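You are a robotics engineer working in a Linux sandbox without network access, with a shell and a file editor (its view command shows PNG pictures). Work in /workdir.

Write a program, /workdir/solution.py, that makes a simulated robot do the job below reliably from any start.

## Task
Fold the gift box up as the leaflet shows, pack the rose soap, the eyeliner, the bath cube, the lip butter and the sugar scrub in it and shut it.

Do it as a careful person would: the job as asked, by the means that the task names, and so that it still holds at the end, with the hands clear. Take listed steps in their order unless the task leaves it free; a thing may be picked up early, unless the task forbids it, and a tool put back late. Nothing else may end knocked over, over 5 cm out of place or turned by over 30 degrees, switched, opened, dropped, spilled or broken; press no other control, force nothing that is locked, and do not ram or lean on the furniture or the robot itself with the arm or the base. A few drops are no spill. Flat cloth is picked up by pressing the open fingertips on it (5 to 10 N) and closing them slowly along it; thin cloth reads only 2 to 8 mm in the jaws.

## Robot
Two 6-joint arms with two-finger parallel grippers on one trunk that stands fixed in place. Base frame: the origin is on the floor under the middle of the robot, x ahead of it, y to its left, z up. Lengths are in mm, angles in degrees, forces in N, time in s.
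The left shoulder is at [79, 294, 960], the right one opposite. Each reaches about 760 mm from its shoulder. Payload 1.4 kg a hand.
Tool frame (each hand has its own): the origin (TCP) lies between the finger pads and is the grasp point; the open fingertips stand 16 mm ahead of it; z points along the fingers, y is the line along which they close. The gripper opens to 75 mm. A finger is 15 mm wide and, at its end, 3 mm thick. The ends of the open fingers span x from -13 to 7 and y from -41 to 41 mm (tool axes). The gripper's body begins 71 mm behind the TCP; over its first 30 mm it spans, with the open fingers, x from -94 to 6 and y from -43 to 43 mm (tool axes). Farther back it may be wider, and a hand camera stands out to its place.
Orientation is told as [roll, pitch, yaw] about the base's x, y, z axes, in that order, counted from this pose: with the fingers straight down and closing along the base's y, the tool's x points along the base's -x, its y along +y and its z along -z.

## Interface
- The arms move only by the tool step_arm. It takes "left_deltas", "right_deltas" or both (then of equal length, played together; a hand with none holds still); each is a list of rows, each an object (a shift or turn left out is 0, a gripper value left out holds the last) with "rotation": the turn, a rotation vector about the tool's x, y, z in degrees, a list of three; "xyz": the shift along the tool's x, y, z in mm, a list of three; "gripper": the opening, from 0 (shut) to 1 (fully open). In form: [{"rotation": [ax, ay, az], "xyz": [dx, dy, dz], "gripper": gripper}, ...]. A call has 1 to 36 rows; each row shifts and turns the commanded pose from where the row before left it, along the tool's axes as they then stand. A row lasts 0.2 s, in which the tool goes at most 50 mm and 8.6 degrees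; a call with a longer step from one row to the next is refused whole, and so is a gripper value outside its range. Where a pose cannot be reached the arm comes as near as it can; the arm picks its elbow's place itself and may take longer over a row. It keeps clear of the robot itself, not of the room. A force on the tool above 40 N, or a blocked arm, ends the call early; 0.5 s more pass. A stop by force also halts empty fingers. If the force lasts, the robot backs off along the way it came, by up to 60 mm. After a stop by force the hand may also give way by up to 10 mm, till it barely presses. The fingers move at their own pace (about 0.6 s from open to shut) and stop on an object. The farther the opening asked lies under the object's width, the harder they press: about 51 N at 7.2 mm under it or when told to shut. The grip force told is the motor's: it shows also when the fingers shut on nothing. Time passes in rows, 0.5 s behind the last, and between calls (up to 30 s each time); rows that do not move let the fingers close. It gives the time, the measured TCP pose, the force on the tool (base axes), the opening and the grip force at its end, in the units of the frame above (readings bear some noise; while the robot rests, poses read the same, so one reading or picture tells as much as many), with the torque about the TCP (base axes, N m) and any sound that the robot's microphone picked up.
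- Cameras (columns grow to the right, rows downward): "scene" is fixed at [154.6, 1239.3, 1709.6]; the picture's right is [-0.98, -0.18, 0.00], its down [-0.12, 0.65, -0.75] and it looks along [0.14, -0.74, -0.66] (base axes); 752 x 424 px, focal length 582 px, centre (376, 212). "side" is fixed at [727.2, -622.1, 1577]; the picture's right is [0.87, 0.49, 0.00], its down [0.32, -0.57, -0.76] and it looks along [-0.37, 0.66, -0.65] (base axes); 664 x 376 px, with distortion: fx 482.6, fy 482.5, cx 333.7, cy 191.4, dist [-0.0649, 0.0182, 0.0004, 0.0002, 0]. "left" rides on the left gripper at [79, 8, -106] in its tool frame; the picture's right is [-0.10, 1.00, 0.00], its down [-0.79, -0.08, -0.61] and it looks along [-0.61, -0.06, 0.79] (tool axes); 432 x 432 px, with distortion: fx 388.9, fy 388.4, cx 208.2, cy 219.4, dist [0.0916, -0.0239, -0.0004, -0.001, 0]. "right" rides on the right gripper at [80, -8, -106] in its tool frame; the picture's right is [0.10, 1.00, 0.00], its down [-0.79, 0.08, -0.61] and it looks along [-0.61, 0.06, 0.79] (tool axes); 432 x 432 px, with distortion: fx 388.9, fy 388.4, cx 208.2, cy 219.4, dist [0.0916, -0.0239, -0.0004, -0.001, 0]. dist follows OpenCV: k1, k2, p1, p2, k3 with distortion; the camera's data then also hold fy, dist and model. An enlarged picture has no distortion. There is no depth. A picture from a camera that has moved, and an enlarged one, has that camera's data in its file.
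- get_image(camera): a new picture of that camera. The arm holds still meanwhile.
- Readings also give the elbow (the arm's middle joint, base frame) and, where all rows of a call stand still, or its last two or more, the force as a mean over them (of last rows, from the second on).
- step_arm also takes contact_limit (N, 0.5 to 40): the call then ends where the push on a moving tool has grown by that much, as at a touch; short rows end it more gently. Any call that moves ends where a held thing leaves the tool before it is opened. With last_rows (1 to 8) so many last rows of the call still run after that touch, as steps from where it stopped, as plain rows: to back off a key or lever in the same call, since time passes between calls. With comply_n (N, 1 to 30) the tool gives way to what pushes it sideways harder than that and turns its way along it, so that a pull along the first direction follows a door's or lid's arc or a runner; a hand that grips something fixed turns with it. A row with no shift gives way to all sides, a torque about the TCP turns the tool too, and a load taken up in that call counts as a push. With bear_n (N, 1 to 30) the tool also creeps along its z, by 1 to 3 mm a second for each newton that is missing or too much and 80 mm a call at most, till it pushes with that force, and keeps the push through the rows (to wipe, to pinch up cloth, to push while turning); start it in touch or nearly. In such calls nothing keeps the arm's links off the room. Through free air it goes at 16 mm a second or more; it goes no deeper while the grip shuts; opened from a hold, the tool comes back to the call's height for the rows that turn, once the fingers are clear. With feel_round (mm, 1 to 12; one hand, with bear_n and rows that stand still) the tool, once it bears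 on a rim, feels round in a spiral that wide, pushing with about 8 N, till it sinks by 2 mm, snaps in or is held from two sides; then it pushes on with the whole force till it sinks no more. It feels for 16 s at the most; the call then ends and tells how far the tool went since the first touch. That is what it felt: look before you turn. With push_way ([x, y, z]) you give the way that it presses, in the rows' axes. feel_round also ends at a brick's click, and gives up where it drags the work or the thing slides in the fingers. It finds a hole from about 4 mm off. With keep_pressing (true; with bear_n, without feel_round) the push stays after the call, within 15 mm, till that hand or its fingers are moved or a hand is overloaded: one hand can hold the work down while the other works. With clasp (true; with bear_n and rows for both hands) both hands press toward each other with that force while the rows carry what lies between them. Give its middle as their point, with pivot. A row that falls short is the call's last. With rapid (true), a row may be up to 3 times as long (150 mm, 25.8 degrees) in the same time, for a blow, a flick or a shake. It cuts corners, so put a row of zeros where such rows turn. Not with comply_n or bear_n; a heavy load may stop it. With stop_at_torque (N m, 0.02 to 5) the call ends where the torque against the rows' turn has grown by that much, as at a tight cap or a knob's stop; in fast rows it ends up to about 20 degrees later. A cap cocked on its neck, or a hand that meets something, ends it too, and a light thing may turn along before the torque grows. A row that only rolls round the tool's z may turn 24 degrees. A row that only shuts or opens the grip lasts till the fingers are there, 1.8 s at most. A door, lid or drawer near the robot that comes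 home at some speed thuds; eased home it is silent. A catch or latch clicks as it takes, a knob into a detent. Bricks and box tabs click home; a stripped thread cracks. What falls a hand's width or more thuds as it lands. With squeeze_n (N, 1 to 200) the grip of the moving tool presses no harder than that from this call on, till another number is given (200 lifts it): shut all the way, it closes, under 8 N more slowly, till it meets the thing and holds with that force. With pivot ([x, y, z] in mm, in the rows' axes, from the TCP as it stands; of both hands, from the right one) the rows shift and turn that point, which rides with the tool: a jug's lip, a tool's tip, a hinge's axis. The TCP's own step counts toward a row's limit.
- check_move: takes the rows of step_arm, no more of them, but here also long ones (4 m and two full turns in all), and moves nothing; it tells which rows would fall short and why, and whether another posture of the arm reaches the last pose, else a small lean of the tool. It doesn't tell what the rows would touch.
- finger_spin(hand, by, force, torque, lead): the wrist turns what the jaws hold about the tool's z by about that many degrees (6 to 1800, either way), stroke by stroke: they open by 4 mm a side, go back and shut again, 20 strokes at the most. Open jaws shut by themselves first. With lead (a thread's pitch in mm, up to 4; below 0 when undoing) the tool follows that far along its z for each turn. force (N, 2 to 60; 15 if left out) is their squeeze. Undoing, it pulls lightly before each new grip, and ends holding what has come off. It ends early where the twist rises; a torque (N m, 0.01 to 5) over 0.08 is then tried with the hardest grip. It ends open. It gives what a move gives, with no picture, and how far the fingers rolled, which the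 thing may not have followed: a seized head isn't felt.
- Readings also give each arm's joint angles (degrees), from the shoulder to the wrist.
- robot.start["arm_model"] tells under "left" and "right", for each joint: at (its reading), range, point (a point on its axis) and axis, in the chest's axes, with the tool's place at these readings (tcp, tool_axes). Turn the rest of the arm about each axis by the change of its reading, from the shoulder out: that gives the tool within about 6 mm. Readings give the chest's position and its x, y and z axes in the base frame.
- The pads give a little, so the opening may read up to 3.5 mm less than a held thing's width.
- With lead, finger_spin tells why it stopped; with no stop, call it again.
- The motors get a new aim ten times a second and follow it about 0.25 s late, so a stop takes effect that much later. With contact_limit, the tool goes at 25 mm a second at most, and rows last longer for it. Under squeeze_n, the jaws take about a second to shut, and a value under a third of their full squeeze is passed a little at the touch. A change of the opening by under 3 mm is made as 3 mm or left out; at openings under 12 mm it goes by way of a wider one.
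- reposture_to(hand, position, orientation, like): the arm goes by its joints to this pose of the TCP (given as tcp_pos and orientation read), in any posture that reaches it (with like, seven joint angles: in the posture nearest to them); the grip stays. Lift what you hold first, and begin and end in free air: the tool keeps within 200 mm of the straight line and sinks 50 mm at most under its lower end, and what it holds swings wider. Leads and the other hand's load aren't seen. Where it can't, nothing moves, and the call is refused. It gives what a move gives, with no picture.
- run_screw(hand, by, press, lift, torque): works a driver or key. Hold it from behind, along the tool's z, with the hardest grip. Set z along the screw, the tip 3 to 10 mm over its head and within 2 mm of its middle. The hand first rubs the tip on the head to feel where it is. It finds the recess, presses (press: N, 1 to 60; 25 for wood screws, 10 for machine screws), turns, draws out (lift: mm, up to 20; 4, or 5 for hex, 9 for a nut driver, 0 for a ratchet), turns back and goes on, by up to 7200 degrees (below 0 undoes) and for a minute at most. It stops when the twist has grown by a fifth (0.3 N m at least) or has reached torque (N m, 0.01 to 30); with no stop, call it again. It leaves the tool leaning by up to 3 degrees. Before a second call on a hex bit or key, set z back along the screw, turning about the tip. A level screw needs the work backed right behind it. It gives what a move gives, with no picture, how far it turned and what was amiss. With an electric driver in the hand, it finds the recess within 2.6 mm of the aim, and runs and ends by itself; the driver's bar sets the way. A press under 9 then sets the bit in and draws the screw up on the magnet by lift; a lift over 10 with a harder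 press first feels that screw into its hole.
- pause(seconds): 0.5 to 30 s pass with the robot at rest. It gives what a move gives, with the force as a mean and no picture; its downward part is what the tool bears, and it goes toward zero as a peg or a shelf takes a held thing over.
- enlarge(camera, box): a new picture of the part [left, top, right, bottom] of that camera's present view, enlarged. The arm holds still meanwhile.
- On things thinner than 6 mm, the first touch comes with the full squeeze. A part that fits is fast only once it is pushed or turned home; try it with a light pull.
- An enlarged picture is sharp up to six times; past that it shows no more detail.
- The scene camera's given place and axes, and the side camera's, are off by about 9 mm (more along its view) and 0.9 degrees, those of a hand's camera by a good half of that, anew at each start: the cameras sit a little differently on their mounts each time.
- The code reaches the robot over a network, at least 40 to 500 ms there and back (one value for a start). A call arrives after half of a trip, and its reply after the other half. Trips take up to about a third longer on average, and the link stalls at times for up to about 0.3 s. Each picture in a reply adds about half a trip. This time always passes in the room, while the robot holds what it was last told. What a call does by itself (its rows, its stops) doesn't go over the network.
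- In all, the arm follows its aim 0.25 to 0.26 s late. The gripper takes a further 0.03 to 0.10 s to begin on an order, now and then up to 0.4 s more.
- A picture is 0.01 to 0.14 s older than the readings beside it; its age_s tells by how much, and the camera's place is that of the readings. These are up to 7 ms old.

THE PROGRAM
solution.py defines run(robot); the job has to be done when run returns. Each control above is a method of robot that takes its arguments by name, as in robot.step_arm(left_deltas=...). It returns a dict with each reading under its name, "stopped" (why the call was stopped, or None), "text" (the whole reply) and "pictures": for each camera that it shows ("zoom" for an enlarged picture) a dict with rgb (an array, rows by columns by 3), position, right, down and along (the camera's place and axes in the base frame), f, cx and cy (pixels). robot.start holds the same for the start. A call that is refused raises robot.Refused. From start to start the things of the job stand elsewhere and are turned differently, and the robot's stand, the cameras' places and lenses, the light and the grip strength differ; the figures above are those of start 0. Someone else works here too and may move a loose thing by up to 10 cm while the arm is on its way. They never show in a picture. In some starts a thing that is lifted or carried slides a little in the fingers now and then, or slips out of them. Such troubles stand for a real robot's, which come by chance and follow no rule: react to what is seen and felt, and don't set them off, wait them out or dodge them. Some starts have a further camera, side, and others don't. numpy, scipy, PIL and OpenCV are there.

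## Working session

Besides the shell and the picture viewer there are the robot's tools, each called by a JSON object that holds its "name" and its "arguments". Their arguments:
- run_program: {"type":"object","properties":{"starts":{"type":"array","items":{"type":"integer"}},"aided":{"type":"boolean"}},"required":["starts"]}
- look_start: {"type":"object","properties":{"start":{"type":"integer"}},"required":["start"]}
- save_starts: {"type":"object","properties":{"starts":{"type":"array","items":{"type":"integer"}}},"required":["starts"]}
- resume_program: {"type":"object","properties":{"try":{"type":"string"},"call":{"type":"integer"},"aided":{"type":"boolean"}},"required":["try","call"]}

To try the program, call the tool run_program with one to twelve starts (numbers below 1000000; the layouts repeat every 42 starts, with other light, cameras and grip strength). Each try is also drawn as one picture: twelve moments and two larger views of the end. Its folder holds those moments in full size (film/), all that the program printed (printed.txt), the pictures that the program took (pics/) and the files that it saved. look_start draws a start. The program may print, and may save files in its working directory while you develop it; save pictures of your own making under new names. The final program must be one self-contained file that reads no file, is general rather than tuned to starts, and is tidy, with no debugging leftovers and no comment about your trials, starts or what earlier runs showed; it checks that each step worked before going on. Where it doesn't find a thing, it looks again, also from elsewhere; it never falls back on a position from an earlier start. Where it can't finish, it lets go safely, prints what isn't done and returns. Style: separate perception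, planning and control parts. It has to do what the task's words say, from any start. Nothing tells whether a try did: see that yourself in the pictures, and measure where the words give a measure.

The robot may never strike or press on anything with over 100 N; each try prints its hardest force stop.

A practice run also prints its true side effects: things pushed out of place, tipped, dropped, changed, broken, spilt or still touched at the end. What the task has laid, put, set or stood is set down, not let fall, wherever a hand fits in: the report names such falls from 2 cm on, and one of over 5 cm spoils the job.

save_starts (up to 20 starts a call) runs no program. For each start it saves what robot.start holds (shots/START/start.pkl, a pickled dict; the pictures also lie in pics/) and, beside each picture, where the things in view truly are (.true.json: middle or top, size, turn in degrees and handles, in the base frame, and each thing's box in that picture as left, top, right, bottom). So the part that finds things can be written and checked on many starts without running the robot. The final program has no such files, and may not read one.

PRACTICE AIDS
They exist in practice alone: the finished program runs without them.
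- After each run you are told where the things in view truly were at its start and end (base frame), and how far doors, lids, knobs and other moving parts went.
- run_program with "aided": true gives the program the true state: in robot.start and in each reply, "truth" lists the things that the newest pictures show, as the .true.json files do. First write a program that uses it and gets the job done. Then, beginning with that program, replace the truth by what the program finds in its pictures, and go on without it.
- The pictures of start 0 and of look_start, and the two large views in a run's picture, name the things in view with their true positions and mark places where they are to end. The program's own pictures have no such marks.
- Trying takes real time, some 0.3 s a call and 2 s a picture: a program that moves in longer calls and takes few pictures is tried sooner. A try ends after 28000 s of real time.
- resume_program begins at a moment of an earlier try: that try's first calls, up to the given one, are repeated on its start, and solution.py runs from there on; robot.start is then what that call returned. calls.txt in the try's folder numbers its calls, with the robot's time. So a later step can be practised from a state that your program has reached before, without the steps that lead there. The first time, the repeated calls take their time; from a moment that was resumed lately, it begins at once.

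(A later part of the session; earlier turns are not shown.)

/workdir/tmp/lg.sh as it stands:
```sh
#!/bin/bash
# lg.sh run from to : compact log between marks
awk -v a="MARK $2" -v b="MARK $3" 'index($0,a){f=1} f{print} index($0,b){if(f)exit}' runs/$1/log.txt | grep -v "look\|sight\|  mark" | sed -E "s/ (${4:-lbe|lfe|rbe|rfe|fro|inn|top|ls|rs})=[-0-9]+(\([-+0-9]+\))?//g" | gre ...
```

```bash
cd /workdir && bash tmp/lg.sh 050_start43 fold_lid_flaps zzz | head -40; echo; bash tmp/lg.sh 050_start68 fold_lid_flaps zzz | head -50
```

```text
MARK fold_lid_flaps 733 t1398 wall3500 cpu163 506,47,10 lw=95 rw=89 tuc=64
CARRY 739 sugar scrub right 150 30 [572 -63   0] [ 480 -130    0]
  insist #745 t1446 r [ -50.2 -170.3   18.7] tilt-0.1 F [ 1 -1  0] w41.0/0 g16 | 506,49,10 lw=95 rw=89 tuc=64
  insist #749 t1450 r [ -52.2 -169.5   79.6] tilt0.0 F [ 0  0 -2] w50.0/50 g0 | 506,49,10 lw=95 rw=89 tuc=64
SLIDE [500.   50.8  10.4] [475.   0.   0.] ('left side',) l at [-81  34  23] z [-0. -0. -1.] x [ 0.  1. -0.] c1
  insist #757 t1463 l [-106.3    4.4   29.5] tilt-0.0 F [ 2 -2 -1] w2.5/0 g19 | 482,1,1
  insist #758 t1465 l [-106.1    5.   103.7] tilt-0.0 F [ 0  0 -1] w28.4/28 g0 | 482,0,1
SEEN n2 476,4,0 lw=95 rw=90 tuc=64
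WRONG None {'top': np.float64(8.304641054756061), 'inner': np.float64(-7.372881695347331)} [-5.5  4.4 -0.1]
PLAN 761 49s r at [  0 -45   3] z [ 0.  0. -1.] x [-1.  0.  0.] c0 | l at [  0 311  19] z [ 0.3 -0.4 -0.9] x [-1.  -0.1 -0.2] c6
  insist #770 t1487 r [ -6.4 -47.    2.4] tilt-0.2 F [ 0  0 25] w0.0/0 g44 | 482,0,1
  insist #775 t1497 l [  2.3 181.7 210.5] tilt19.8 F [-4  2 -3] w2.9/0 g11 | 482,0,1 lid=11 tuc=45
  insist #777 t1503 l [  1.1 271.3 132.1] tilt4.4 F [ 4 -1  0] w2.9/0 g11 | 482,0,1 lid=2 tuc=63
  insist #778 t1505 l [-12.5 269.  188.3] tilt4.3 F [ 0 -1 -1] w26.6/27 g0 | 482,0,1 tuc=63
  insist #779 t1507 r [ -5.6 -46.1  73.5] tilt-0.6 F [-3 -2  0] w0.0/0 g44 | 482,0,1 tuc=63
SEEN n2 475,4,0 bac=18 lw=96 rw=91 tuc=62
WRONG None {'top': np.float64(8.227342505604383), 'inner': np.float64(-7.609312154124311)} [-6.1  4.7 -0.2]
PLAN 782 1s r at [  0 -45   3] z [ 0.  0. -1.] x [-1.  0.  0.] c0 | l at [ -2 270  16] z [ 0.3 -0.8 -0.5] x [-1.  -0.2 -0.1] c4
  insist #790 t1523 r [  2.8 -44.1   5.2] tilt-0.8 F [ 1  1 20] w0.0/0 g45 | 482,0,1
  insist #795 t1537 l [ 5.5 84.9 38.3] tilt-61.4 F [ 0  1 -1] w0.0/0 g41 | 482,0,1 bac=6
  insist #797 t1544 l [  4.  223.1  43.2] tilt-59.1 F [-2 -2  0] w0.0/0 g41 | 482,0,1 lw=95 lid=-3 rw=87 tuc=49
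  insist #798 t1546 l [ -9.9 275.6  68.2] tilt-58.7 F [0 0 0] w0.0/0 g41 | 482,0,1 lid=-3 tuc=49
  insist #799 t1548 r [  4.5 -43.1  78.5] tilt-1.0 F [ 3  2 -1] w0.0/0 g44 | 482,0,1 lw=95 lid=-3 tuc=49
TROUBLE 816 the box can't be made out
SEEN n9 476,4,0 bac=42 lw=96 lid=6(+9) rw=91 tuc=62(+13)
WRONG the box can't be made out {'top': np.float64(8.181982265005104), 'inner': np.float64(-7.769895699186222), 'lid': np.float64(9.265677271898591), 'tuck': np.float64(1
TROUBLE 836 the box can't be made out
SEEN n9 476,4,0 bac=42(+37) lw=96 lid=6(+9) rw=91(+3) tuc=62(+13)
WRONG the box can't be made out {'top': np.float64(8.190750833607538), 'back': np.float64(37.0), 'lid': np.float64(9.265677271898591), 'tuck': np.float64(13.4312245418170
TROUBLE 855 the box can't be made out
SEEN n9 476,4,0 bac=42(+37) lw=96 lid=6(+9) rw=91(+3) tuc=62(+13)
WRONG the box can't be made out {'top': np.float64(8.158644196509556), 'back': np.float64(37.0), 'lid': np.float64(9.265677271898591), 'tuck': np.float64(13.4186285721448
TROUBLE 874 the box can't be made out
SEEN n9 476,4,0 bac=42(+37) lw=96 lid=6(+9) rw=91(+3) tuc=62(+13)
WRONG the box can't be made out {'back': np.float64(37.0), 'lid': np.float64(9.265677271898591), 'tuck': np.float64(13.429185315840897)} [-5.8  4.1 -0.1]
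Not done: fold the back wall up, pack the gifts, shut the lid, draw the hands back. Reason: the box can't be made out.
END t1702 482,0,1 bac=5 lw=95 lid=-3 rw=87 tuc=49

MARK fold_lid_flaps 548 t1097 wall2889 cpu199 391,134,0 lw=98 rw=87 tuc=65
SLIDE [387.  129.7   0.5] [395.  90.  10.] ('right side',) l at [81 34 23] z [ 0. -0. -1.] x [ 0.  1. -0.] c1
  insist #551 t1135 l [86.5  7.5 26.7] tilt0.7 F [ 4 -1  0] w2.4/0 g24 | 402,96,10 T1
  insist #552 t1137 l [88.1  8.5 98.9] tilt0.5 F [-3  1 -2] w28.4/28 g0 | 402,96,10
SEEN n2 397,92,10 lw=99 rw=88 tuc=66
PLAN 555 130s r at [  0 -45   3] z [ 0.  0. -1.] x [-1.   0.2  0. ] c0 | l at [  0 310  18] z [-0.  -0.4 -0.9] x [-1.  0.  0.] c0
  insist #559 t1154 r [  0.3 -45.3   3.8] tilt0.1 F [ 0  2 23] w0.0/0 g40 | 402,96,10
  insist #562 t1164 l [ -0.5 178.3 212.2] tilt19.4 F [-5  1 -3] w2.5/0 g19 | 402,96,10 lid=11 tuc=44
  insist #564 t1170 l [  1.1 267.3 133.6] tilt6.7 F [3 0 0] w2.5/0 g19 | 402,96,10 lid=2 tuc=65
  insist #565 t1172 l [  2.2 256.5 192.1] tilt6.8 F [ 0  0 -2] w26.5/26 g0 | 402,96,10 tuc=65
  insist #566 t1174 r [  0.2 -45.7  75.6] tilt0.2 F [-4 -3  0] w0.0/0 g39 | 402,96,10 tuc=65
SEEN n3 397,90,10 bac=18 lw=98 rw=88 tuc=65
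PLAN 571 1s r at [  0 -44   3] z [ 0.  0. -1.] x [-1.   0.2  0. ] c0 | l at [  0 270  18] z [ 0.  -0.9 -0.5] x [-1. -0. -0.] c0
  insist #579 t1194 r [ -0.8 -45.7   4. ] tilt0.5 F [ 0  2 24] w0.0/0 g39 | 402,96,10 lw=98 tuc=65
  insist #583 t1205 l [-18.9  80.8  44.7] tilt62.5 F [ 0  0 -2] w0.0/0 g38 | 390,81,22 bac=2
  insist #585 t1212 l [-13.  218.3  46.2] tilt-60.0 F [-2 -2  1] w0.0/0 g39 | 390,81,22 lid=-2 rw=87
  insist #586 t1214 l [-22.9 269.   78.6] tilt-59.7 F [-1 -2  1] w0.0/0 g38 | 390,81,22 rw=87 tuc=58
  insist #587 t1216 r [-11.6 -59.8  71.4] tilt4.0 F [-2 -2 -1] w0.0/0 g40 | 390,81,22 rw=87 tuc=58
TROUBLE 605 the box can't be made out
SEEN n9 385,76,21 bac=42(+40) lw=98 lid=5(+7) rw=88 tuc=65(+6)
WRONG the box can't be made out {'back': np.float64(39.7), 'lid': np.float64(6.818537078276816), 'tuck': np.float64(6.249880311195582)} [-4.3 -4.9 -0.3]
TROUBLE 624 the box can't be made out
SEEN n9 385,76,21 bac=42(+40) lw=98 lid=5(+7) rw=88 tuc=65(+6)
WRONG the box can't be made out {'back': np.float64(39.7), 'lid': np.float64(6.818537078276816), 'tuck': np.float64(6.23404754864319)} [-4.4 -4.1 -0.3]
TROUBLE 643 the box can't be made out
SEEN n9 385,76,21 bac=42(+40) lw=98 lid=5(+7) rw=88 tuc=65(+6)
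WRONG the box can't be made out {'back': np.float64(39.7), 'lid': np.float64(6.818537078276816), 'tuck': np.float64(6.199101561390435)} [-4.5 -4.3 -0.3]
SEEN n9 385,77,21 lw=98 rw=88 tuc=64(+6)
WRONG None {'tuck': np.float64(5.720044505518516)} [-4.1 -4.  -0.3]
MARK find_gifts 683 t1412 wall3833 cpu377 390,81,22 lw=98 lid=-2 rw=87 tuc=58
SLIDE [385.9  77.   21.7] [415.  45.  10.] ('right side',) l at [81 34 23] z [-0. -0. -1.] x [ 0.  1. -0.] c1
  insist #687 t1450 l [101.  -17.5  22.8] tilt-0.7 F [-6  4  1] w2.5/0 g19 | 418,50,11 bac=2
  insist #688 t1452 l [100.5 -15.3  89.4] tilt-1.1 F [-1  0 -1] w28.6/28 g0 | 418,50,11 bac=2
SEEN n2 414,46,10 lw=98 rw=87 tuc=64
PLAN 691 98s r at [  0 -45   3] z [ 0.  0. -1.] x [-1.   0.2  0. ] c0 | l at [  0 311  20] z [ 0.  -0.5 -0.9] x [-1.  0. -0.] c0
  insist #699 t1473 r [  0.7 -45.5   4.7] tilt0.8 F [-1  2 20] w0.0/0 g40 | 418,50,11
  insist #703 t1482 l [  0.  189.9 204.3] tilt15.9 F [-5  1 -3] w2.5/0 g19 | 418,50,11 lid=9 tuc=43
  insist #705 t1488 l [  0.9 274.4 124.7] tilt-0.0 F [-3 -1  1] w2.5/0 g19 | 418,50,11 lid=2 tuc=60
  insist #706 t1490 l [  4.5 274.8 182.3] tilt-0.3 F [ 1 -1 -1] w26.5/26 g0 | 418,50,11 tuc=60
  insist #707 t1492 r [ -0.1 -46.4  77.2] tilt0.9 F [-2 -1 -2] w0.0/0 g40 | 418,50,11 tuc=60
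SEEN n3 413,46,10 bac=17 lw=98 rw=87 tuc=59
PLAN 712 1s r at [  0 -45   3] z [ 0.  0. -1.] x [-1.   0.2  0. ] c0 | l at [  0 270  15] z [-0.  -0.9 -0.5] x [-1.  0.  0.] c0
  insist #717 t1508 r [ -0.7 -44.8   3.1] tilt0.3 F [ 1  1 24] w0.0/0 g40 | 418,50,11 rw=87 tuc=60
  insist #721 t1521 l [-2.1 83.5 41.8] tilt-62.6 F [ 2  0 -1] w0.0/0 g37 | 418,50,11 bac=3
  insist #723 t1528 l [  1.3 220.5  44. ] tilt-60.4 F [-2 -1  1] w0.0/0 g37 | 418,50,11 lw=98 lid=-3 rw=69 tuc=50
  insist #724 t1530 l [  1.8 272.4  73.2] tilt-60.6 F [-2 -1  0] w0.0/0 g36 | 418,50,11 lid=-3 tuc=50
  insist #725 t1532 r [ -1.  -47.3  69.1] tilt0.4 F [-1  0 -2] w0.0/0 g40 | 418,50,11 lid=-3 tuc=50
TROUBLE 742 the box can't be made out
SEEN n9 412,46,10 bac=42 lw=98 lid=6(+9) rw=87 tuc=59(+9)
WRONG the box can't be made out {'lid': np.float64(8.598128397264489), 'tuck': np.float64(8.74440047579457)} [-5.3 -3.8 -0.5]
```

```bash
cd /workdir && ls runs/050_start68 runs/050_start68/film | head -40; ls runs/050_start68/pics | tail -80 | head -30; sed -n 1,200p dev2/common.py | head -150
```

```text
runs/050_start68:
calls.txt
dev.pkl
film
film.png
log.txt
pics
printed.txt
solution.py

runs/050_start68/film:
00_0s.png
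01_50s.png
02_80s.png
03_147s.png
04_241s.png
05_384s.png
06_637s.png
07_808s.png
08_1005s.png
09_1253s.png
10_1399s.png
11_1559s.png
692_left.json
692_left.png
694_left.json
694_left.png
696_left.json
696_left.png
698_left.json
698_left.png
701_zoom.json
701_zoom.png
703_left.json
703_left.png
705_left.json
705_left.png
707_left.json
707_left.png
709_left.json
709_left.png
711_left.json
711_left.png
713_left.json
713_left.png
715_left.json
715_left.png
717_left.json
717_left.png
718_scene.json
718_scene.png
720_right.json
720_right.png
def mstr(job, m):
    if isinstance(m, Stroke): return '%s %s a%.0f in%.0f top%d lean%d K%.1f' % (type(m).__name__, short(m.flap.creases[-1]), m.angle, m.inside, m.top, m.lean, job.world.stiffness(m.side, m.start))
    p = m.steps[0].pose; return '%s at %s z %s x %s c%.0f' % (m.side[0], job.box.local(p.point).astype(int), np.round(p.axes[:, 2] @ job.box.axes, 1), np.round(p.axes[:, 0] @ job.box.axes, 1), m.cost)
def hook(cls, name, before=None, after=None):
    f = getattr(cls, name)
    def g(job, *a, **k):
        t = time.process_time()
        if before: before(job, *a)
        r = f(job, *a, **k)
        if after: after(job, r, time.process_time() - t, *a)
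        return r
    setattr(cls, name, g)
def fresh(): return {n: a for n, a in tangles().items() if n in INDEX and DEV['truth'][n]['call'] > DEV.get('since', 0)}
RESCUE = False
def _inspect(job, reach=0.0):
    DEV['since'] = DEV['calls']; DEV['group'] = DEV['calls']; err = None
    try: _inspect0(job, reach)
    except Trouble as e: err = e
    DEV['group'] = None; T = fresh(); bad = {n: job.box[n] - a for n, a in T.items() if abs(job.box[n] - a) > 5}; d = job.box.place - tplace()
    print('SEEN', 'n%d' % sum(v['call'] > DEV['since'] for v in DEV['views']), '%d,%d,%d' % tuple(job.box.place), ' '.join('%s=%.0f' % (short(n), job.box[n]) + ('(%+.0f)' % (job.box[n] - T[n]) if abs(job.box[n] - T.get(n, job.box[n])) > 2 else '') for n in sorted(NAMES[1:]) if abs(job.box[n]) > 5 or n in bad))
    if T and (bad or err or np.abs(d).max() > 20):
        print('WRONG', err, bad, d)
        if RESCUE:
            for n, a in T.items():
                if n in bad or job.belief.spread(n) > 3: job.belief.expect_angle(n, a, 1.5)
            job.belief.expect_place(tplace() + getattr(job, 'off', 0), 3, 1); job.look('scene'); job.look_well(job.idle, (220, 380)); err = None
    elif T: job.off = d
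    if err: raise err
    if not job.busy: mark(job, 'seen', True)
_inspect0 = Worker.inspect; Worker.inspect = _inspect
_init0 = Trouble.__init__
def _tinit(self, *a): Exception.__init__(self, *a); print('TROUBLE', DEV['calls'], *a)
Trouble.__init__ = _tinit
TASKS = 'find_box find_gifts fold_sides fold_ears roll_front fold_lid_flaps raise_back pack shut'.split()
for _n in TASKS: hook(Folder, _n, after=lambda job, r, t, n=_n: mark(job, n))
hook(Folder, 'arrange', after=lambda job, r, t, p, work: print('PLAN', DEV['calls'], '%.0fs' % t, ' | '.join(mstr(job, m) for m in r)))
hook(Folder, 'slide', before=lambda job, m: print('SLIDE', job.box.place, m.boxes[-1].place, m.work[:1], mstr(job, m)))
def gerr(job, g, place):
    t = DEV['truth'].get(g.name)
    return '' if not t or place is None else 'err %s tilt %s z%.0f' % (np.r_[place[:2] - t['centre'][:2] - getattr(job, 'off', np.zeros(3))[:2], 0 if g.round else wrap(place[2] - t['yaw'], 180)].astype(int), t['tilt'], t['foot_top_z'][0])
def _sight(job, r, t, g, view):
    print('  sight #%d' % view.call, view.name, short(g.name), '%.2f' % r[0], None if r[1] is None else r[1].astype(int), gerr(job, g, r[1]))
    DEV['views'].append(dict(call=view.call, name=view.name, meta=view.meta, png=view.jpg, postures=view.postures, openings=view.openings, mean=job.belief.mean.copy(), cov=job.belief.covariance.copy(), truth=copy.deepcopy(DEV['truth']), gift=g.name, leaflet=job.leaflet, found=r))
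hook(Carrier, 'sight', after=_sight)
hook(Carrier, 'reach_for', after=lambda job, r, t, g, *a: print('CARRY', DEV['calls'], g.name, r[0].side, r[0].across, r[0].lean, g.place.astype(int), r[1].astype(int)))
hook(Carrier, 'carry', after=lambda job, *a: mark(job, 'carried', True))
hook(Hands, 'grip', after=lambda h, r, t, side, o: show(JOB[0], side, 'grip'))
_run0 = run
def whole(skip=(), stop=None):
    def body(job):
        globals()['Folder'] = lambda robot: job
        for n in list(skip) + (TASKS[TASKS.index(stop):] if stop else []): setattr(job, n, lambda: None)
        _run0(job.hands.robot); print('END t%.0f' % job.hands.reading['time'], tstr())
    return wrap_run(body, Folder)
```

```bash
cd /workdir && for s in 42 44 53 54 55 56 77 79; do echo "== $s"; bash tmp/lg.sh 050_start$s fold_lid_flaps raise_back | grep -E "PLAN|insist.* l |SEEN|TROUBLE|STOP" | cut -c1-150; done
```

```text
== 42
  insist #550 t1299 l [-108.7  -63.1   22.4] tilt-0.4 F [-1  2 -1] w2.8/0 g10 | 367,86,9
  insist #551 t1301 l [-107.2  -62.5   93.8] tilt-0.4 F [ 1 -1 -1] w28.8/29 g0 | 367,86,9
SEEN n2 377,90,9 lw=94 rw=89 tuc=65
PLAN 554 192s r at [  0 -45   3] z [ 0.  0. -1.] x [-1.   0.2  0. ] c0 | l at [  0 310  19] z [-0.  -0.4 -0.9] x [-1.  0.  0.] c0
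  insist #567 t1336 l [  0.3 181.2 210.5] tilt19.7 F [-3  1 -3] w2.8/0 g13 | 367,86,9 lid=15 tuc=44
  insist #569 t1342 l [  0.7 271.2 129.1] tilt5.4 F [ 0 -1  2] w2.8/0 g12 | 367,86,9 lid=6 tuc=64
  insist #570 t1345 l [  1.9 266.3 186.4] tilt5.5 F [0 0 0] w26.7/27 g0 | 367,86,9 tuc=64
SEEN n2 378,90,10 bac=19 lw=94 rw=89 tuc=65
PLAN 574 1s r at [  0 -44   3] z [ 0.  0. -1.] x [-1.   0.2  0. ] c0 | l at [  0 269  29] z [-0.  -0.9 -0.5] x [-1.  0.  0.] c0
  insist #586 t1376 l [ 1.9 92.6 33.7] tilt-60.3 F [ 0  4 -3] w0.0/0 g40 | 367,86,9 bac=85
  insist #588 t1384 l [ -0.6 224.2  43.6] tilt-60.0 F [-1 -3  2] w0.0/0 g39 | 367,86,9 lw=93 lid=4
  insist #589 t1386 l [ -1.  277.8  73. ] tilt-60.0 F [-1 -2  1] w0.0/0 g39 | 367,86,9 lid=4 tuc=64
SEEN n2 375,91,9 bac=34 lw=94 lid=8(+4) rw=89 tuc=64
== 44
  insist #595 t1217 l [-68.1 -70.6  22.6] tilt0.2 F [-2  3  1] w2.7/0 g11 | 438,-1,10
  insist #596 t1219 l [-68.4 -65.4  91.5] tilt0.4 F [ 0  0 -2] w28.9/29 g0 | 438,-1,10
SEEN n2 438,1,10 lw=95 rw=91 tuc=64
PLAN 599 91s r at [  0 -44   3] z [ 0.  0. -1.] x [-1.   0.2  0. ] c0 | l at [  0 311  20] z [ 0.3 -0.4 -0.9] x [-1.  -0.1 -0.2] c6
  insist #610 t1250 l [ -1.2 181.3 205.4] tilt19.0 F [-2  2 -3] w2.7/0 g12 | 438,-1,10 lid=27 tuc=41
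  insist #612 t1256 l [  0.5 272.  128.9] tilt4.1 F [ 3 -1 -1] w2.7/0 g12 | 438,-1,10 lid=12 tuc=61
  insist #613 t1258 l [-15.5 271.1 181.9] tilt4.0 F [-2  0 -1] w26.5/27 g0 | 438,-1,10 tuc=61
SEEN n2 437,0,10 bac=13 lw=95 lid=14(+5) rw=91 tuc=62
PLAN 617 1s r at [  0 -45   3] z [ 0.  0. -1.] x [-0.9 -0.3  0. ] c0 | l at [  0 267  34] z [ 0.  -0.9 -0.5] x [-1.  0. -0.] c0
  insist #628 t1291 l [ 0.9 90.9 34.4] tilt-60.3 F [ 0  3 -3] w0.0/0 g35 | 438,-1,10 bac=87
  insist #630 t1298 l [  3.6 220.2  41.9] tilt-59.8 F [-2 -1  1] w0.0/0 g34 | 438,-1,10 lid=10 rw=89
  insist #631 t1300 l [  5.1 269.4  71. ] tilt-59.7 F [-1 -1  0] w0.0/0 g35 | 438,-1,10 lid=10 tuc=61
SEEN n4 437,-1,10 bac=36 lw=96 lid=14(+4) rw=91 tuc=60
== 53
  insist #590 t1214 l [ 60.5 -24.   23.7] tilt0.6 F [0 1 2] w2.6/0 g17 | 370,94,9
  insist #591 t1216 l [ 59.8 -25.5  92.4] tilt0.9 F [-1  0  0] w28.6/29 g0 | 370,94,9
SEEN n2 374,93,9 lw=94 rw=93 tuc=64
PLAN 594 68s r at [  0 -44   3] z [ 0.  0. -1.] x [-1.   0.2  0. ] c0 | l at [  0 311  18] z [-0.  -0.4 -0.9] x [-1. -0.  0.] c0
  insist #603 t1242 l [  0.  176.2 210.9] tilt20.1 F [-3  1 -2] w2.8/0 g11 | 370,94,9 lid=12 tuc=44
  insist #605 t1248 l [  1.  266.6 132.1] tilt5.1 F [-2  0  1] w2.8/0 g12 | 370,94,9 lid=2 tuc=64
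  insist #606 t1250 l [  3.4 259.3 190.8] tilt5.2 F [ 0  0 -2] w26.8/27 g0 | 370,94,9 tuc=64
SEEN n4 374,93,9 bac=17 lw=93 rw=93 tuc=62
PLAN 614 1s r at [  0 -45   3] z [ 0.  0. -1.] x [-1.   0.2  0. ] c0 | l at [  0 270  18] z [-0.  -0.9 -0.5] x [-1.  0.  0.] c0
  insist #626 t1283 l [-1.7 85.1 40.8] tilt-62.9 F [ 0  1 -1] w0.0/0 g44 | 370,94,9 bac=3
  insist #628 t1290 l [ -0.2 223.5  42.4] tilt-59.7 F [-1 -1  0] w0.0/0 g43 | 370,94,9 lw=93 lid=-2 rw=75 tuc=49
  insist #629 t1292 l [ -0.9 277.5  71.6] tilt-59.4 F [ 1 -1  0] w0.0/0 g43 | 370,94,9 lid=-2 tuc=49
SEEN n4 374,93,9 lw=93 rw=75 tuc=51(+2)
PLAN 637 3s r at [  0 -45   3] z [ 0.  0. -1.] x [-1.   0.2  0. ] c0 | l at [  0 315  19] z [-0.  -0.6 -0.8] x [-1. -0.  0.] c0
  insist #646 t1326 l [ -0.2 188.8 208. ] tilt16.3 F [-3  2 -2] w2.4/0 g18 | 370,94,9 lid=10 tuc=44
  insist #648 t1333 l [  1.1 281.4 125.5] tilt-12.8 F [-1  0  1] w2.6/0 g18 | 370,94,9 lid=2 tuc=48
  insist #649 t1335 l [  2.  291.6 181.8] tilt-13.1 F [ 0 -1 -1] w26.4/27 g0 | 370,94,9 tuc=52
SEEN n7 374,93,9 bac=16 lw=93 rw=75 tuc=51
PLAN 663 1s r at [  0 -45   3] z [ 0.  0. -1.] x [-1.   0.2  0. ] c0 | l at [  0 271   9] z [ 0.  -0.9 -0.5] x [-1.  0. -0.] c0
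  insist #671 t1375 l [-4.3 81.8 41.8] tilt-62.6 F [-1  0  1] w0.0/0 g44 | 370,94,9 bac=3
  insist #673 t1382 l [ -0.2 218.8  45.6] tilt-59.7 F [-1 -2  1] w0.0/0 g44 | 370,94,9 lw=93 lid=-3 rw=75 tuc=48
  insist #674 t1384 l [ -1.2 269.7  74.7] tilt-59.7 F [-1 -1  0] w0.0/0 g44 | 370,94,9 lid=-3 tuc=48
SEEN n2 374,93,9 lw=93 rw=75 tuc=51(+2)
PLAN 678 3s r at [  0 -45   3] z [ 0.  0. -1.] x [-1.   0.2  0. ] c0 | l at [  0 315  18] z [-0.  -0.6 -0.8] x [-1.  0.  0.] c0
  insist #686 t1410 l [ -5.2 188.8 205.7] tilt16.8 F [-5  2 -2] w2.4/0 g19 | 370,94,9 lid=10 tuc=45
  insist #688 t1416 l [ -4.8 279.3 123.4] tilt-12.2 F [1 0 1] w2.4/0 g19 | 370,94,9 tuc=49
  insist #689 t1418 l [ -7.7 289.2 178.8] tilt-12.3 F [ 0 -1 -2] w26.4/26 g0 | 370,94,9 tuc=53
SEEN n5 374,93,9 bac=16 lw=93 rw=75 tuc=48(-6)
TROUBLE 699 the back wall doesn't stay up
SEEN n2 374,93,9 bac=16 lw=93 rw=75 tuc=50(-3)
PLAN 719 1s r at [  0 -45   3] z [ 0.  0. -1.] x [-1.   0.2  0. ] c0 | l at [  0 271  11] z [-0.  -0.9 -0.5] x [-1.  0.  0.] c0
  insist #727 t1481 l [-4.8 83.6 41.9] tilt-63.1 F [ 1  1 -1] w0.0/0 g41 | 370,94,9 bac=3
  insist #729 t1488 l [ -3.2 218.4  42.4] tilt-60.1 F [0 0 0] w0.0/0 g40 | 370,94,9 lw=93 lid=-3 rw=75 tuc=48
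  insist #730 t1490 l [ -3.8 270.1  72.4] tilt-60.0 F [-1 -1  0] w0.0/0 g40 | 370,94,9 lid=-3 tuc=48
SEEN n2 373,93,9 lw=93 rw=75 tuc=50
PLAN 734 3s r at [  0 -44   3] z [ 0.  0. -1.] x [-1.   0.2  0. ] c0 | l at [  0 315  20] z [ 0.  -0.6 -0.8] x [-1.  0. -0.] c0
  insist #742 t1513 l [ -1.2 188.  206. ] tilt17.4 F [-5  1 -3] w2.4/0 g20 | 370,94,9 lid=10 tuc=45
  insist #744 t1520 l [ -2.4 280.4 120.1] tilt-11.9 F [-2 -1  1] w2.4/0 g20 | 370,94,9 lid=2 tuc=50
  insist #745 t1522 l [ -5.2 292.4 175.8] tilt-11.9 F [-2 -2 -1] w26.4/26 g0 | 370,94,9 tuc=54
TROUBLE 763 the box can't be made out
SEEN n9 373,93,9 bac=18 lw=93 rw=75 tuc=47(-7)
SEEN n3 373,93,9 bac=18 lw=93 rw=75 tuc=53
PLAN 785 1s r at [  0 -45   3] z [ 0.  0. -1.] x [-1.   0.2  0. ] c0 | l at [  0 271   9] z [ 0.  -0.9 -0.5] x [-1. -0. -0.] c0
  insist #793 t1603 l [-0.9 88.2 35.8] tilt-61.3 F [ 0  6 -1] w0.0/0 g44 | 370,94,9 bac=90
  insist #795 t1610 l [ -1.7 218.   44.4] tilt-59.9 F [ 0 -1  1] w0.0/0 g44 | 370,94,9 lw=93
  insist #796 t1612 l [ -2.  268.2  74.2] tilt-60.0 F [-1 -2  0] w0.0/0 g44 | 370,94,9 tuc=54
SEEN n2 373,92,9 bac=37 lw=93 rw=75 tuc=54
== 54
  insist #515 t1061 l [-113.9  -78.4   24.7] tilt-0.6 F [-2  3  2] w2.3/0 g18 | 379,89,9
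  insist #516 t1063 l [-113.1  -80.    94. ] tilt-0.6 F [ 0 -1 -1] w28.5/28 g0 | 379,89,9
SEEN n2 377,89,9 lw=93 rw=94 tuc=64
PLAN 519 69s r at [  0 -45   3] z [ 0.  0. -1.] x [-1.   0.2  0. ] c0 | l at [  0 311  18] z [-0.  -0.4 -0.9] x [-1.  0.  0.] c0
  insist #528 t1091 l [ -0.4 174.2 211.2] tilt18.6 F [-3  0 -6] w2.3/0 g19 | 379,88,9 T3 lid=44 tuc=35
  insist #530 t1098 l [ -0.2 266.3 135.2] tilt4.3 F [ 2 -1  0] w2.3/0 g19 | 379,88,9 lid=17 tuc=58
  insist #531 t1100 l [  0.9 260.7 196.4] tilt4.0 F [1 0 0] w26.5/26 g0 | 379,88,9 tuc=60
SEEN n5 377,90,9 bac=13 lw=93 lid=19 rw=94 tuc=58
PLAN 541 1s r at [  0 -45   3] z [ 0.  0. -1.] x [ 0.8 -0.6  0. ] c0 | l at [  0 262  49] z [-0.  -0.9 -0.5] x [-1.  0.  0.] c0
  insist #553 t1142 l [ 2.  87.5 35.6] tilt-60.9 F [-1  6 -1] w0.0/0 g38 | 379,88,9 bac=90
  insist #555 t1149 l [  2.8 217.4  45.7] tilt-60.4 F [ 0 -2  0] w0.0/0 g38 | 379,88,9 lid=16 rw=93
  insist #556 t1151 l [  5.2 269.   73.8] tilt-61.2 F [-1 -1  0] w0.0/0 g38 | 379,88,9 lid=16 tuc=56
SEEN n3 378,89,9 bac=39 lw=93 lid=21(+5) rw=94 tuc=57
== 55
  insist #504 t1211 l [ 50.3 -69.   26.2] tilt0.3 F [-4  2  0] w2.6/0 g18 | 374,88,9
  insist #505 t1214 l [ 50.3 -68.   98.2] tilt0.2 F [-2  0 -1] w28.5/29 g0 | 374,88,10
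SEEN n2 374,89,9 lw=88 rw=94 tuc=66
PLAN 508 164s r at [  0 -45   3] z [ 0.  0. -1.] x [-1.   0.2  0. ] c0 | l at [  0 310  18] z [ 0.  -0.4 -0.9] x [-1.  0. -0.] c0
  insist #519 t1246 l [ -1.3 178.7 210.5] tilt18.3 F [-6  0 -6] w2.6/0 g18 | 374,88,9 lid=22 tuc=39
  insist #521 t1252 l [ -1.6 271.  131.1] tilt5.3 F [ 1 -2 -1] w2.6/0 g18 | 374,88,9 lid=12 tuc=61
  insist #522 t1255 l [ -1.1 270.8 189. ] tilt5.2 F [ 0 -1 -1] w26.6/27 g0 | 374,88,9 tuc=61
TROUBLE 540 the box can't be made out
SEEN n9 373,89,9 bac=20 lw=88 lid=4(-7) rw=94 tuc=63
SEEN n4 374,89,9 bac=17 lw=87 lid=10 rw=93 tuc=64(+2)
PLAN 568 1s r at [  0 -45   3] z [ 0.  0. -1.] x [-1.   0.2  0. ] c0 | l at [  0 266  39] z [-0.  -0.9 -0.5] x [-1.  0.  0.] c0
  insist #579 t1380 l [-6.2 92.1 37.9] tilt-61.3 F [ 0  4 -1] w0.0/0 g41 | 374,88,9 bac=86
  insist #581 t1388 l [ -2.8 219.6  45.5] tilt-60.2 F [ 0 -2  2] w0.0/0 g41 | 374,88,9 lw=87 lid=12
  insist #582 t1390 l [ -4.3 270.7  73.6] tilt-60.5 F [-1 -2  0] w0.0/0 g40 | 374,88,9 lid=12 tuc=61
  STOP 585 None ['left hand out of reach, approached as far as the arm can: row 25 (row 25: joint 6 at its end (1 is at the shoulder); short by 14.0 m
SEEN n2 373,89,9 bac=37 lw=87 lid=13 rw=93 tuc=63
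== 56
  insist #553 t1198 l [ -55.8 -149.7   23.5] tilt-0.2 F [-4  3  1] w2.8/0 g11 | 441,4,0
  insist #554 t1200 l [ -60.1 -150.2   92.9] tilt-0.2 F [ 1 -1 -1] w28.8/29 g0 | 441,4,0
SEEN n2 435,1,0 lw=94 rw=95 tuc=66
PLAN 557 102s r at [  0 -44   3] z [ 0.  0. -1.] x [-1.  0.  0.] c0 | l at [  0 310  18] z [ 0.3 -0.4 -0.9] x [-1.  -0.1 -0.2] c6
  insist #567 t1232 l [ -2.7 178.7 209.8] tilt19.9 F [ 6 -2  0] w2.5/0 g19 | 441,4,0 lid=11 tuc=45
  insist #569 t1239 l [ -2.5 268.5 129.6] tilt6.3 F [ 2 -2  0] w2.5/0 g19 | 441,4,0 lid=2 tuc=66
  insist #570 t1241 l [-21.  261.8 185.6] tilt6.4 F [-2  1 -2] w26.4/26 g0 | 441,4,0 tuc=64
SEEN n2 435,1,0 bac=16 lw=94 rw=95 tuc=62(-2)
PLAN 574 1s r at [  0 -45   3] z [ 0.  0. -1.] x [-1.  0.  0.] c0 | l at [  0 270  19] z [-0.  -0.9 -0.5] x [-1.  0.  0.] c0
  insist #582 t1268 l [-6.4 81.2 41.1] tilt-62.3 F [ 1  1 -1] w0.0/0 g37 | 441,4,0 bac=3
  insist #584 t1276 l [ -1.3 219.   44.9] tilt-59.9 F [-4 -2  2] w0.0/0 g37 | 441,4,0 lw=93 lid=-2 rw=76 tuc=50
  insist #585 t1278 l [ -3.1 269.8  74.4] tilt-59.8 F [-3 -2  1] w0.0/0 g37 | 441,4,0 lid=-2 tuc=50
SEEN n6 434,1,0 lw=94 rw=95 tuc=62(+12)
PLAN 597 4s r at [  0 -44   3] z [ 0.  0. -1.] x [-1.  0.  0.] c0 | l at [-35 311  21] z [-0.  -0.5 -0.9] x [-1. -0.  0.] c4
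  insist #606 t1324 l [-37.6 189.5 203.2] tilt16.7 F [-4  2 -4] w2.5/0 g17 | 440,4,0 lw=93 tuc=44
  insist #608 t1331 l [-36.1 276.  121.9] tilt-1.5 F [-2  0  1] w2.5/0 g17 | 440,4,0 lw=93 tuc=59
  insist #609 t1333 l [-39.2 276.2 178.7] tilt-1.4 F [ 0  2 -1] w26.7/26 g0 | 440,4,0 tuc=60
SEEN n3 434,1,0 bac=18 lw=94 rw=94 tuc=59
PLAN 615 1s r at [  0 -45   3] z [ 0.  0. -1.] x [-1.  0.  0.] c0 | l at [  0 270  18] z [-0.  -0.9 -0.5] x [-1.  0.  0.] c0
  insist #623 t1367 l [-7.  82.7 39.5] tilt-62.2 F [0 0 0] w0.0/0 g35 | 440,4,0 bac=3
  insist #625 t1374 l [ -1.1 218.9  44.7] tilt-60.0 F [-3 -1  1] w0.0/0 g34 | 440,4,0 lw=93 lid=-3 rw=76 tuc=50
  insist #626 t1377 l [ -2.9 270.5  74. ] tilt-59.8 F [ 2  0 -1] w0.0/0 g34 | 440,4,0 lid=-3 tuc=50
TROUBLE 644 the box can't be made out
SEEN n9 434,1,0 bac=42 lw=94 lid=6(+8) rw=94 tuc=59(+9)
SEEN n9 434,1,0 lw=95 rw=76 tuc=59(+9)
PLAN 678 4s r at [  0 -45   3] z [ 0.  0. -1.] x [ 0.9 -0.5  0. ] c0 | l at [-34 312  21] z [-0.  -0.5 -0.9] x [-1. -0.  0.] c4
  insist #686 t1513 l [-37.5 191.2 204. ] tilt16.3 F [-4  2 -3] w2.5/0 g17 | 440,4,0 lw=93 tuc=45
  insist #688 t1519 l [-35.9 277.  122.2] tilt-4.8 F [2 1 0] w2.5/0 g17 | 440,4,0 lw=93 tuc=57
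  insist #689 t1522 l [-37.7 280.4 179.2] tilt-4.7 F [3 0 1] w26.7/26 g0 | 440,4,0 tuc=58
SEEN n3 434,1,0 bac=17 lw=94 rw=76 tuc=58
PLAN 695 1s r at [  0 -44   3] z [ 0.  0. -1.] x [ 0.9 -0.5  0. ] c0 | l at [  0 271  13] z [ 0.  -0.9 -0.5] x [-1. -0. -0.] c0
  insist #704 t1554 l [-4.7 88.1 36.6] tilt-61.2 F [1 4 0] w0.0/0 g35 | 440,4,0 bac=90
  insist #706 t1561 l [ -2.4 220.8  44.3] tilt-60.0 F [-3 -2  2] w0.0/0 g36 | 440,4,0 lw=93
  insist #707 t1564 l [ -4.  272.7  74.9] tilt-59.8 F [-2  0  0] w0.0/0 g35 | 440,4,0 tuc=58
SEEN n2 433,0,0 bac=36 lw=94 rw=76 tuc=57
== 77
  insist #482 t1039 l [-98.3 -15.9  22.6] tilt-0.2 F [-2  2  2] w2.8/0 g11 | 384,93,10
  insist #483 t1041 l [-99.4 -14.4  92.7] tilt0.1 F [ 1 -1 -1] w28.7/29 g0 | 384,93,10
SEEN n2 377,93,10 lw=95 rw=95 tuc=69
PLAN 486 99s r at [  0 -45   3] z [ 0.  0. -1.] x [-1.   0.2  0. ] c0 | l at [  0 309  19] z [ 0.  -0.4 -0.9] x [-1. -0. -0.] c0
  insist #495 t1068 l [ -1.7 171.8 208.7] tilt19.7 F [-2  1 -5] w2.4/0 g18 | 384,93,10 T2 lid=44 tuc=35
  insist #497 t1074 l [ -1.4 267.  130.3] tilt10.1 F [ 1 -2  0] w2.4/0 g18 | 384,93,10 lid=17 tuc=65
  insist #498 t1076 l [ -1.7 254.7 186.1] tilt10.1 F [-2  0  0] w26.6/26 g0 | 384,93,10 tuc=66
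SEEN n5 377,93,10 bac=13 lw=95 lid=16 rw=95 tuc=67
PLAN 508 1s r at [  0 -45   3] z [ 0.  0. -1.] x [-1.   0.2  0. ] c0 | l at [  0 266  39] z [ 0.  -0.9 -0.5] x [-1. -0. -0.] c0
  insist #516 t1114 l [-0.6 90.2 36.5] tilt-61.0 F [0 4 0] w0.0/0 g41 | 385,76,10 bac=64 lid=19
  insist #518 t1122 l [ -2.1 222.5  45.1] tilt-60.1 F [-1 -1  1] w0.0/0 g41 | 385,76,10 lid=18 tuc=66
  insist #519 t1124 l [ -2.2 277.4  74.4] tilt-60.5 F [-1 -2  1] w0.0/0 g41 | 385,76,10 lid=18 tuc=66
  STOP 529 None ["left hand out of reach, approached as far as the arm can: row 1 (row 1: the arm can't take that pose from this posture; short by 16.
TROUBLE 541 the box can't be made out
SEEN n11 374,95,10 bac=44 lw=95 lid=20(+2) rw=95 tuc=67
SEEN n2 378,76,10 bac=44(+17) lw=94 lid=-7(-25) rw=95 tuc=67
== 79
  insist #596 t1378 l [  48.3 -127.1   23. ] tilt0.1 F [-6  3  1] w2.8/0 g11 | 415,53,10
  insist #597 t1380 l [  46.6 -125.1   91.7] tilt-0.2 F [-1  0  0] w28.8/29 g0 | 415,53,10
SEEN n2 414,49,9 lw=95 rw=87 tuc=68
PLAN 600 151s r at [  0 -45   3] z [ 0.  0. -1.] x [-1.   0.2  0. ] c0 | l at [  0 309  19] z [ 0.  -0.4 -0.9] x [-1. -0. -0.] c0
  STOP 610 None ['left hand out of reach, approached as far as the arm can: row 16 (row 16: joint 4 at its end (1 is at the shoulder); short by 7.0 mm
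  insist #610 t1412 l [  0.1 185.2 208. ] tilt19.7 F [-3  3 -3] w2.4/2 g20 | 415,53,10 lid=12 tuc=46
TROUBLE 610 the left hand was stopped
  STOP 611 None ['left hand out of reach, approached as far as the arm can: row 4 (row 4: joint 4 at its end (1 is at the shoulder); short by 16.0 mm 
  insist #611 t1414 l [ -0.1 184.6 208.8] tilt19.7 F [ 0  1 -2] w2.4/2 g20 | 415,53,10 lid=12 tuc=46
TROUBLE 636 the box can't be made out
SEEN n13 414,49,9 bac=20 lw=95 lid=4(+5) rw=87 tuc=65(+13)
TROUBLE 659 the box can't be made out
SEEN n13 414,49,9 bac=20 lw=95 lid=4(+5) rw=87 tuc=65(+13)
TROUBLE 682 the box can't be made out
SEEN n13 414,49,9 bac=20 lw=95 lid=4(+5) rw=87 tuc=65(+13)
```

```bash
cd /workdir && awk '/PLAN 614/{f=1} f{print} /insist #629/{exit}' runs/050_start53/log.txt | cut -c1-220; echo; awk '/PLAN 785/{f=1} f{print} /insist #796/{exit}' runs/050_start53/log.txt | cut -c1-220; sed -n 615,630p runs/050_start53/calls.txt | cut -c1-200; cat src/k_hands.py
```

```text
PLAN 614 1s r at [  0 -45   3] z [ 0.  0. -1.] x [-1.   0.2  0. ] c0 | l at [  0 270  18] z [-0.  -0.9 -0.5] x [-1.  0.  0.] c0
  move #616 t1266 r [ -0.5 -43.4  13.4] tilt-0.4 F [2 1 1] w0.0/0 g40 | 370,94,9 fro=90 inn=91 lbe=86 lfe=90 ls=89 rbe=86 rfe=90 rs=90 top=88
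  touch #621 t1270 r [ -0.  -42.7   6.1] tilt-0.1 F [3 2 9] w0.0/0 g40 | 370,94,9 fro=90 inn=91 lbe=86 lfe=90 ls=89 rbe=86 rfe=90 rs=90 top=88
  insist #622 t1271 r [ -0.1 -44.3   5.5] tilt-0.2 F [ 0  2 20] w0.0/0 g41 | 370,94,9 fro=90 inn=91 lbe=86 lfe=90 ls=89 rbe=86 rfe=90 rs=90 top=88
  insist #626 t1283 l [-1.7 85.1 40.8] tilt-62.9 F [ 0  1 -1] w0.0/0 g44 | 370,94,9 bac=3 fro=90 inn=91 lbe=86 lfe=90 ls=89 rbe=86 rfe=90 top=88
  insist #628 t1290 l [ -0.2 223.5  42.4] tilt-59.7 F [-1 -1  0] w0.0/0 g43 | 370,94,9 fro=90 inn=91 lfe=90 lw=93 lid=-2 rfe=90 rw=75 top=88 tuc=49
  insist #629 t1292 l [ -0.9 277.5  71.6] tilt-59.4 F [ 1 -1  0] w0.0/0 g43 | 370,94,9 fro=90 inn=91 lfe=90 ls=89 lid=-2 rfe=90 rs=90 top=88 tuc=49

PLAN 785 1s r at [  0 -45   3] z [ 0.  0. -1.] x [-1.   0.2  0. ] c0 | l at [  0 271   9] z [ 0.  -0.9 -0.5] x [-1. -0. -0.] c0
  move #787 t1590 r [ -0.3 -43.2  14.3] tilt-0.2 F [3 3 0] w0.0/0 g41 | 370,94,9 fro=90 inn=91 lbe=86 lfe=90 ls=89 rfe=90 rs=90 top=88 tuc=54
  touch #789 t1592 r [ -2.4 -44.9   4.6] tilt-0.1 F [-2 -3 10] w0.0/0 g40 | 370,94,9 fro=90 inn=91 lbe=86 lfe=90 ls=89 rfe=90 rs=90 top=88 tuc=54
  insist #790 t1593 r [ -2.4 -46.7   4.1] tilt-0.0 F [ 1  1 25] w0.0/0 g41 | 370,94,9 fro=90 inn=91 lbe=86 lfe=90 ls=89 rfe=90 rs=90 top=88 tuc=54
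  insist #793 t1603 l [-0.9 88.2 35.8] tilt-61.3 F [ 0  6 -1] w0.0/0 g44 | 370,94,9 bac=90 fro=90 inn=91 lbe=90 lfe=90 ls=89 rbe=90 rfe=90 top=88
  insist #795 t1610 l [ -1.7 218.   44.4] tilt-59.9 F [ 0 -1  1] w0.0/0 g44 | 370,94,9 fro=90 inn=91 lfe=90 ls=89 lw=93 rfe=90 rs=90 top=88
  insist #796 t1612 l [ -2.  268.2  74.2] tilt-60.0 F [-1 -2  0] w0.0/0 g44 | 370,94,9 fro=90 inn=91 lfe=90 ls=89 rfe=90 rs=90 top=88 tuc=54
615 1264.3 s step_arm
616 1265.5 s step_arm
617 1266.3 s step_arm
618 1267.1 s step_arm
619 1267.9 s step_arm
620 1268.7 s step_arm
621 1270.2 s step_arm
622 1271.3 s step_arm
623 1274.3 s step_arm
624 1275.1 s step_arm
625 1276.1 s step_arm
626 1282.7 s step_arm
627 1287.3 s pause
628 1289.9 s step_arm
629 1291.9 s step_arm
630 1293.9 s step_arm


# ======================================================================================
# Control: arms and cameras
# ======================================================================================

class Trouble(Exception):
    """A step could not be done."""


class Hands:
    """Drives the arms to true poses, and takes pictures."""

    def __init__(self, robot, belief):
        self.robot, self.belief, self.reading = robot, belief, dict(robot.start)
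        self.aims = {side: self.posture(side) for side in SIGN}
        self.trims = {side: np.zeros(6) for side in SIGN}
        self.jaws = {side: self.width(side) for side in SIGN}
        self.progress, self.clicks = 0, 0
        self.samples = {name: self._view(name, picture) for name, picture in robot.start["pictures"].items()}

    def posture(self, side):
        return np.delete(np.array(self.reading[side + "_joint angles"], float), 2)

    def width(self, side):
        return self.reading[side + "_width"]

    def strain(self, side):
        """The torques with which the joints press on something."""
        return (self.aims[side] - self.trims[side] - self.posture(side)) / MOTOR_GIVE

    def pose(self, side):
        return self.belief.model(side).pose(self.posture(side) - GEAR_GIVE * self.strain(side))

    def step(self, side):
        return Step(self.pose(side), self.jaws[side])

    def picture(self, name, box=None):
        reply = self._call("enlarge", camera=name, box=box) if box else self._call("get_image", camera=name)
        return self._view(name, reply["pictures"]["zoom" if box else name])

    def wait(self, seconds):
        for done in range(0, seconds, 30):
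            self._call("pause", seconds=min(seconds - done, 30))

    def travel(self, side, path, opening):
        """Go through free air by way of some postures; tells whether the arm got there."""
        self.trims[side] = np.zeros(6)
        last = path[-1] + ((path[-2] if len(path) > 1 else self.aims[side]) - path[-1]) * 0.03
        if not self._play({side: [(posture, opening) for posture in path[:-1] + [last, path[-1]]]}):
            return False
        self.anchor(side)
        return True

    def anchor(self, side):
        """After a stop the robot may aim elsewhere than it is thought to; a free hand shows where."""
        for _ in range(2):
            goal = self.aims[side]
            shift, angle = hand_pose(side, goal).gap(hand_pose(side, self.posture(side)))
            if shift > 6 or angle > 2:
                self.aims[side] = self.posture(side)
                self._play({side: [(goal, self.jaws[side])]})

    def follow(self, ways, **options):
        """Take one hand or both through steps, each in a row or more; tells whether they went all the way."""
        return self._play({side: [(self._aim(side, step), step.opening) for step in steps]
                           for side, steps in ways.items()}, **options)

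    def insist(self, ways, **options):
        """Like follow, but it goes on where the robot stops because the card has slid in the jaws."""
        idle = {side: [(self.aims[side], self.jaws[side])] for side in SIGN if side not in ways}
        trims = dict(self.trims)
        while not self.follow(ways, **options):
            if "left the tool" not in str(self.reading["stopped"]) or idle and not self._play(idle):
                return False
            self.trims = dict(trims)
            ways = {side: steps[min(self.progress, len(steps) - 1):] for side, steps in ways.items()}
        return True

    def move(self, side, step, pace=30.0, **options):
        """Go straight to a step, by `pace` mm a row."""
        start = self.step(side)
        shift, angle = start.pose.gap(step.pose)
        return self.follow({side: start.line(step, int(max(shift / pace, angle / 7)) + 1)}, **options)

    def grip(self, side, opening, **options):
        """Work the jaws while the hand keeps its aim."""
        return self._play({side: [(self.aims[side], opening)] * 3}, **options)

    def settle(self, side, step, tolerance=1.0):
        """Work off what the joints' friction leaves between a free hand and its goal."""
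        model = self.belief.model(side)
        goal = model.posture(step.pose, exact=True)
        for _ in range(4):
            shift, angle = model.pose(self.posture(side)).gap(step.pose)
            if shift < tolerance and angle < 0.6 * tolerance:
                break
            trim = self.trims[side] + goal - self.posture(side)
            self.trims[side] = trim / max(np.abs(trim).max() / 3, 1)
            self.follow({side: [step]})

    def touch(self, side, step):
        """Come down till the hand's contact point lightly touches; tells how much higher than the step it does."""
        above = step.shifted(9 * UP)
        self.move(side, above)
        self.settle(side, above)
        depth = 0.5 + 5 / self.belief.model(side).stiffness(self.posture(side))
        way = above.line(step.shifted(-depth * UP), 4)
        for _ in range(4):
            self.follow({side: way})
            height = self.pose(side).at(step.contact)[2] - step.pose.at(step.contact)[2]
            if self.reading[side + "_wrist_force"][2] > 4:
                break
            way = [way[-1].shifted(-2 * UP)]
        return height

    def _aim(self, side, step):
        model = self.belief.model(side)
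        posture = model.posture(step.pose, exact=True)
        return posture + model.give(posture, step.force, step.contact) + self.trims[side]

    def _play(self, ways, **options):
        rows, ends = {side: [] for side in ways}, []
        aims, jaws = dict(self.aims), dict(self.jaws)
        for goals in zip(*ways.values()):
            goals = dict(zip(ways, goals))
            for count in itertools.count(1):
                parts = {side: self._rows(side, aims[side], goal[0], count) for side, goal in goals.items()}
                if all(np.linalg.norm(row["xyz"]) < 48 and np.linalg.norm(row["rotation"]) < 8.4
                       for part in parts.values() for row in part):
                    break
            for side, (aim, opening) in goals.items():
                if abs(opening - ways[side][-1][1]) < 3:
                    opening = ways[side][-1][1]
                if abs(opening - jaws[side]) >= 3 or (opening != jaws[side] and opening in (0, JAWS)):
                    parts[side][0]["gripper"], jaws[side] = float(np.clip(opening / JAWS, 0, 1)), opening
                rows[side] += parts[side]
                aims[side] = aim
            ends.append(len(rows[side]))
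        for first in range(0, ends[-1], 36):
            reply = self._call("step_arm", **{side + "_deltas": rows[side][first:first + 36] for side in rows}, **options)
            if reply["stopped"] or "out of reach" in reply["text"]:
                for side in SIGN if reply["stopped"] else ways:
                    self.aims[side], self.trims[side] = self.posture(side), np.zeros(6)
                self.jaws.update({side: self.width(side) for side in ways})
                row = re.search(r"in row (\d+)", str(reply["stopped"]))
                self.progress = np.searchsorted(ends, first + int(row[1]) if row else ends[-1])
                return False
        self.aims, self.jaws = aims, jaws
        return True

    @staticmethod
    def _rows(side, start, goal, count):
        if np.array_equal(start, goal):
            return [{"xyz": [0.0] * 3, "rotation": [0.0] * 3} for _ in range(count)]
        poses = [hand_pose(side, posture).backed(TIP_AHEAD) for posture in np.linspace(start, goal, count + 1)]
        return [{"xyz": ((b.point - a.point) @ a.axes).tolist(), "rotation": turn_vector(a.axes.T @ b.axes).tolist()}
                for a, b in zip(poses, poses[1:])]

    def _call(self, tool, **arguments):
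        reply = getattr(self.robot, tool)(**arguments)
        self.reading.update(reply)
        self.clicks += "".join(re.findall(r"heard:.*", reply["text"])).count("click")
        return reply

    def _view(self, name, picture):
        return View(name, picture, {side: self.posture(side) for side in SIGN}, {side: self.width(side) for side in SIGN})
```

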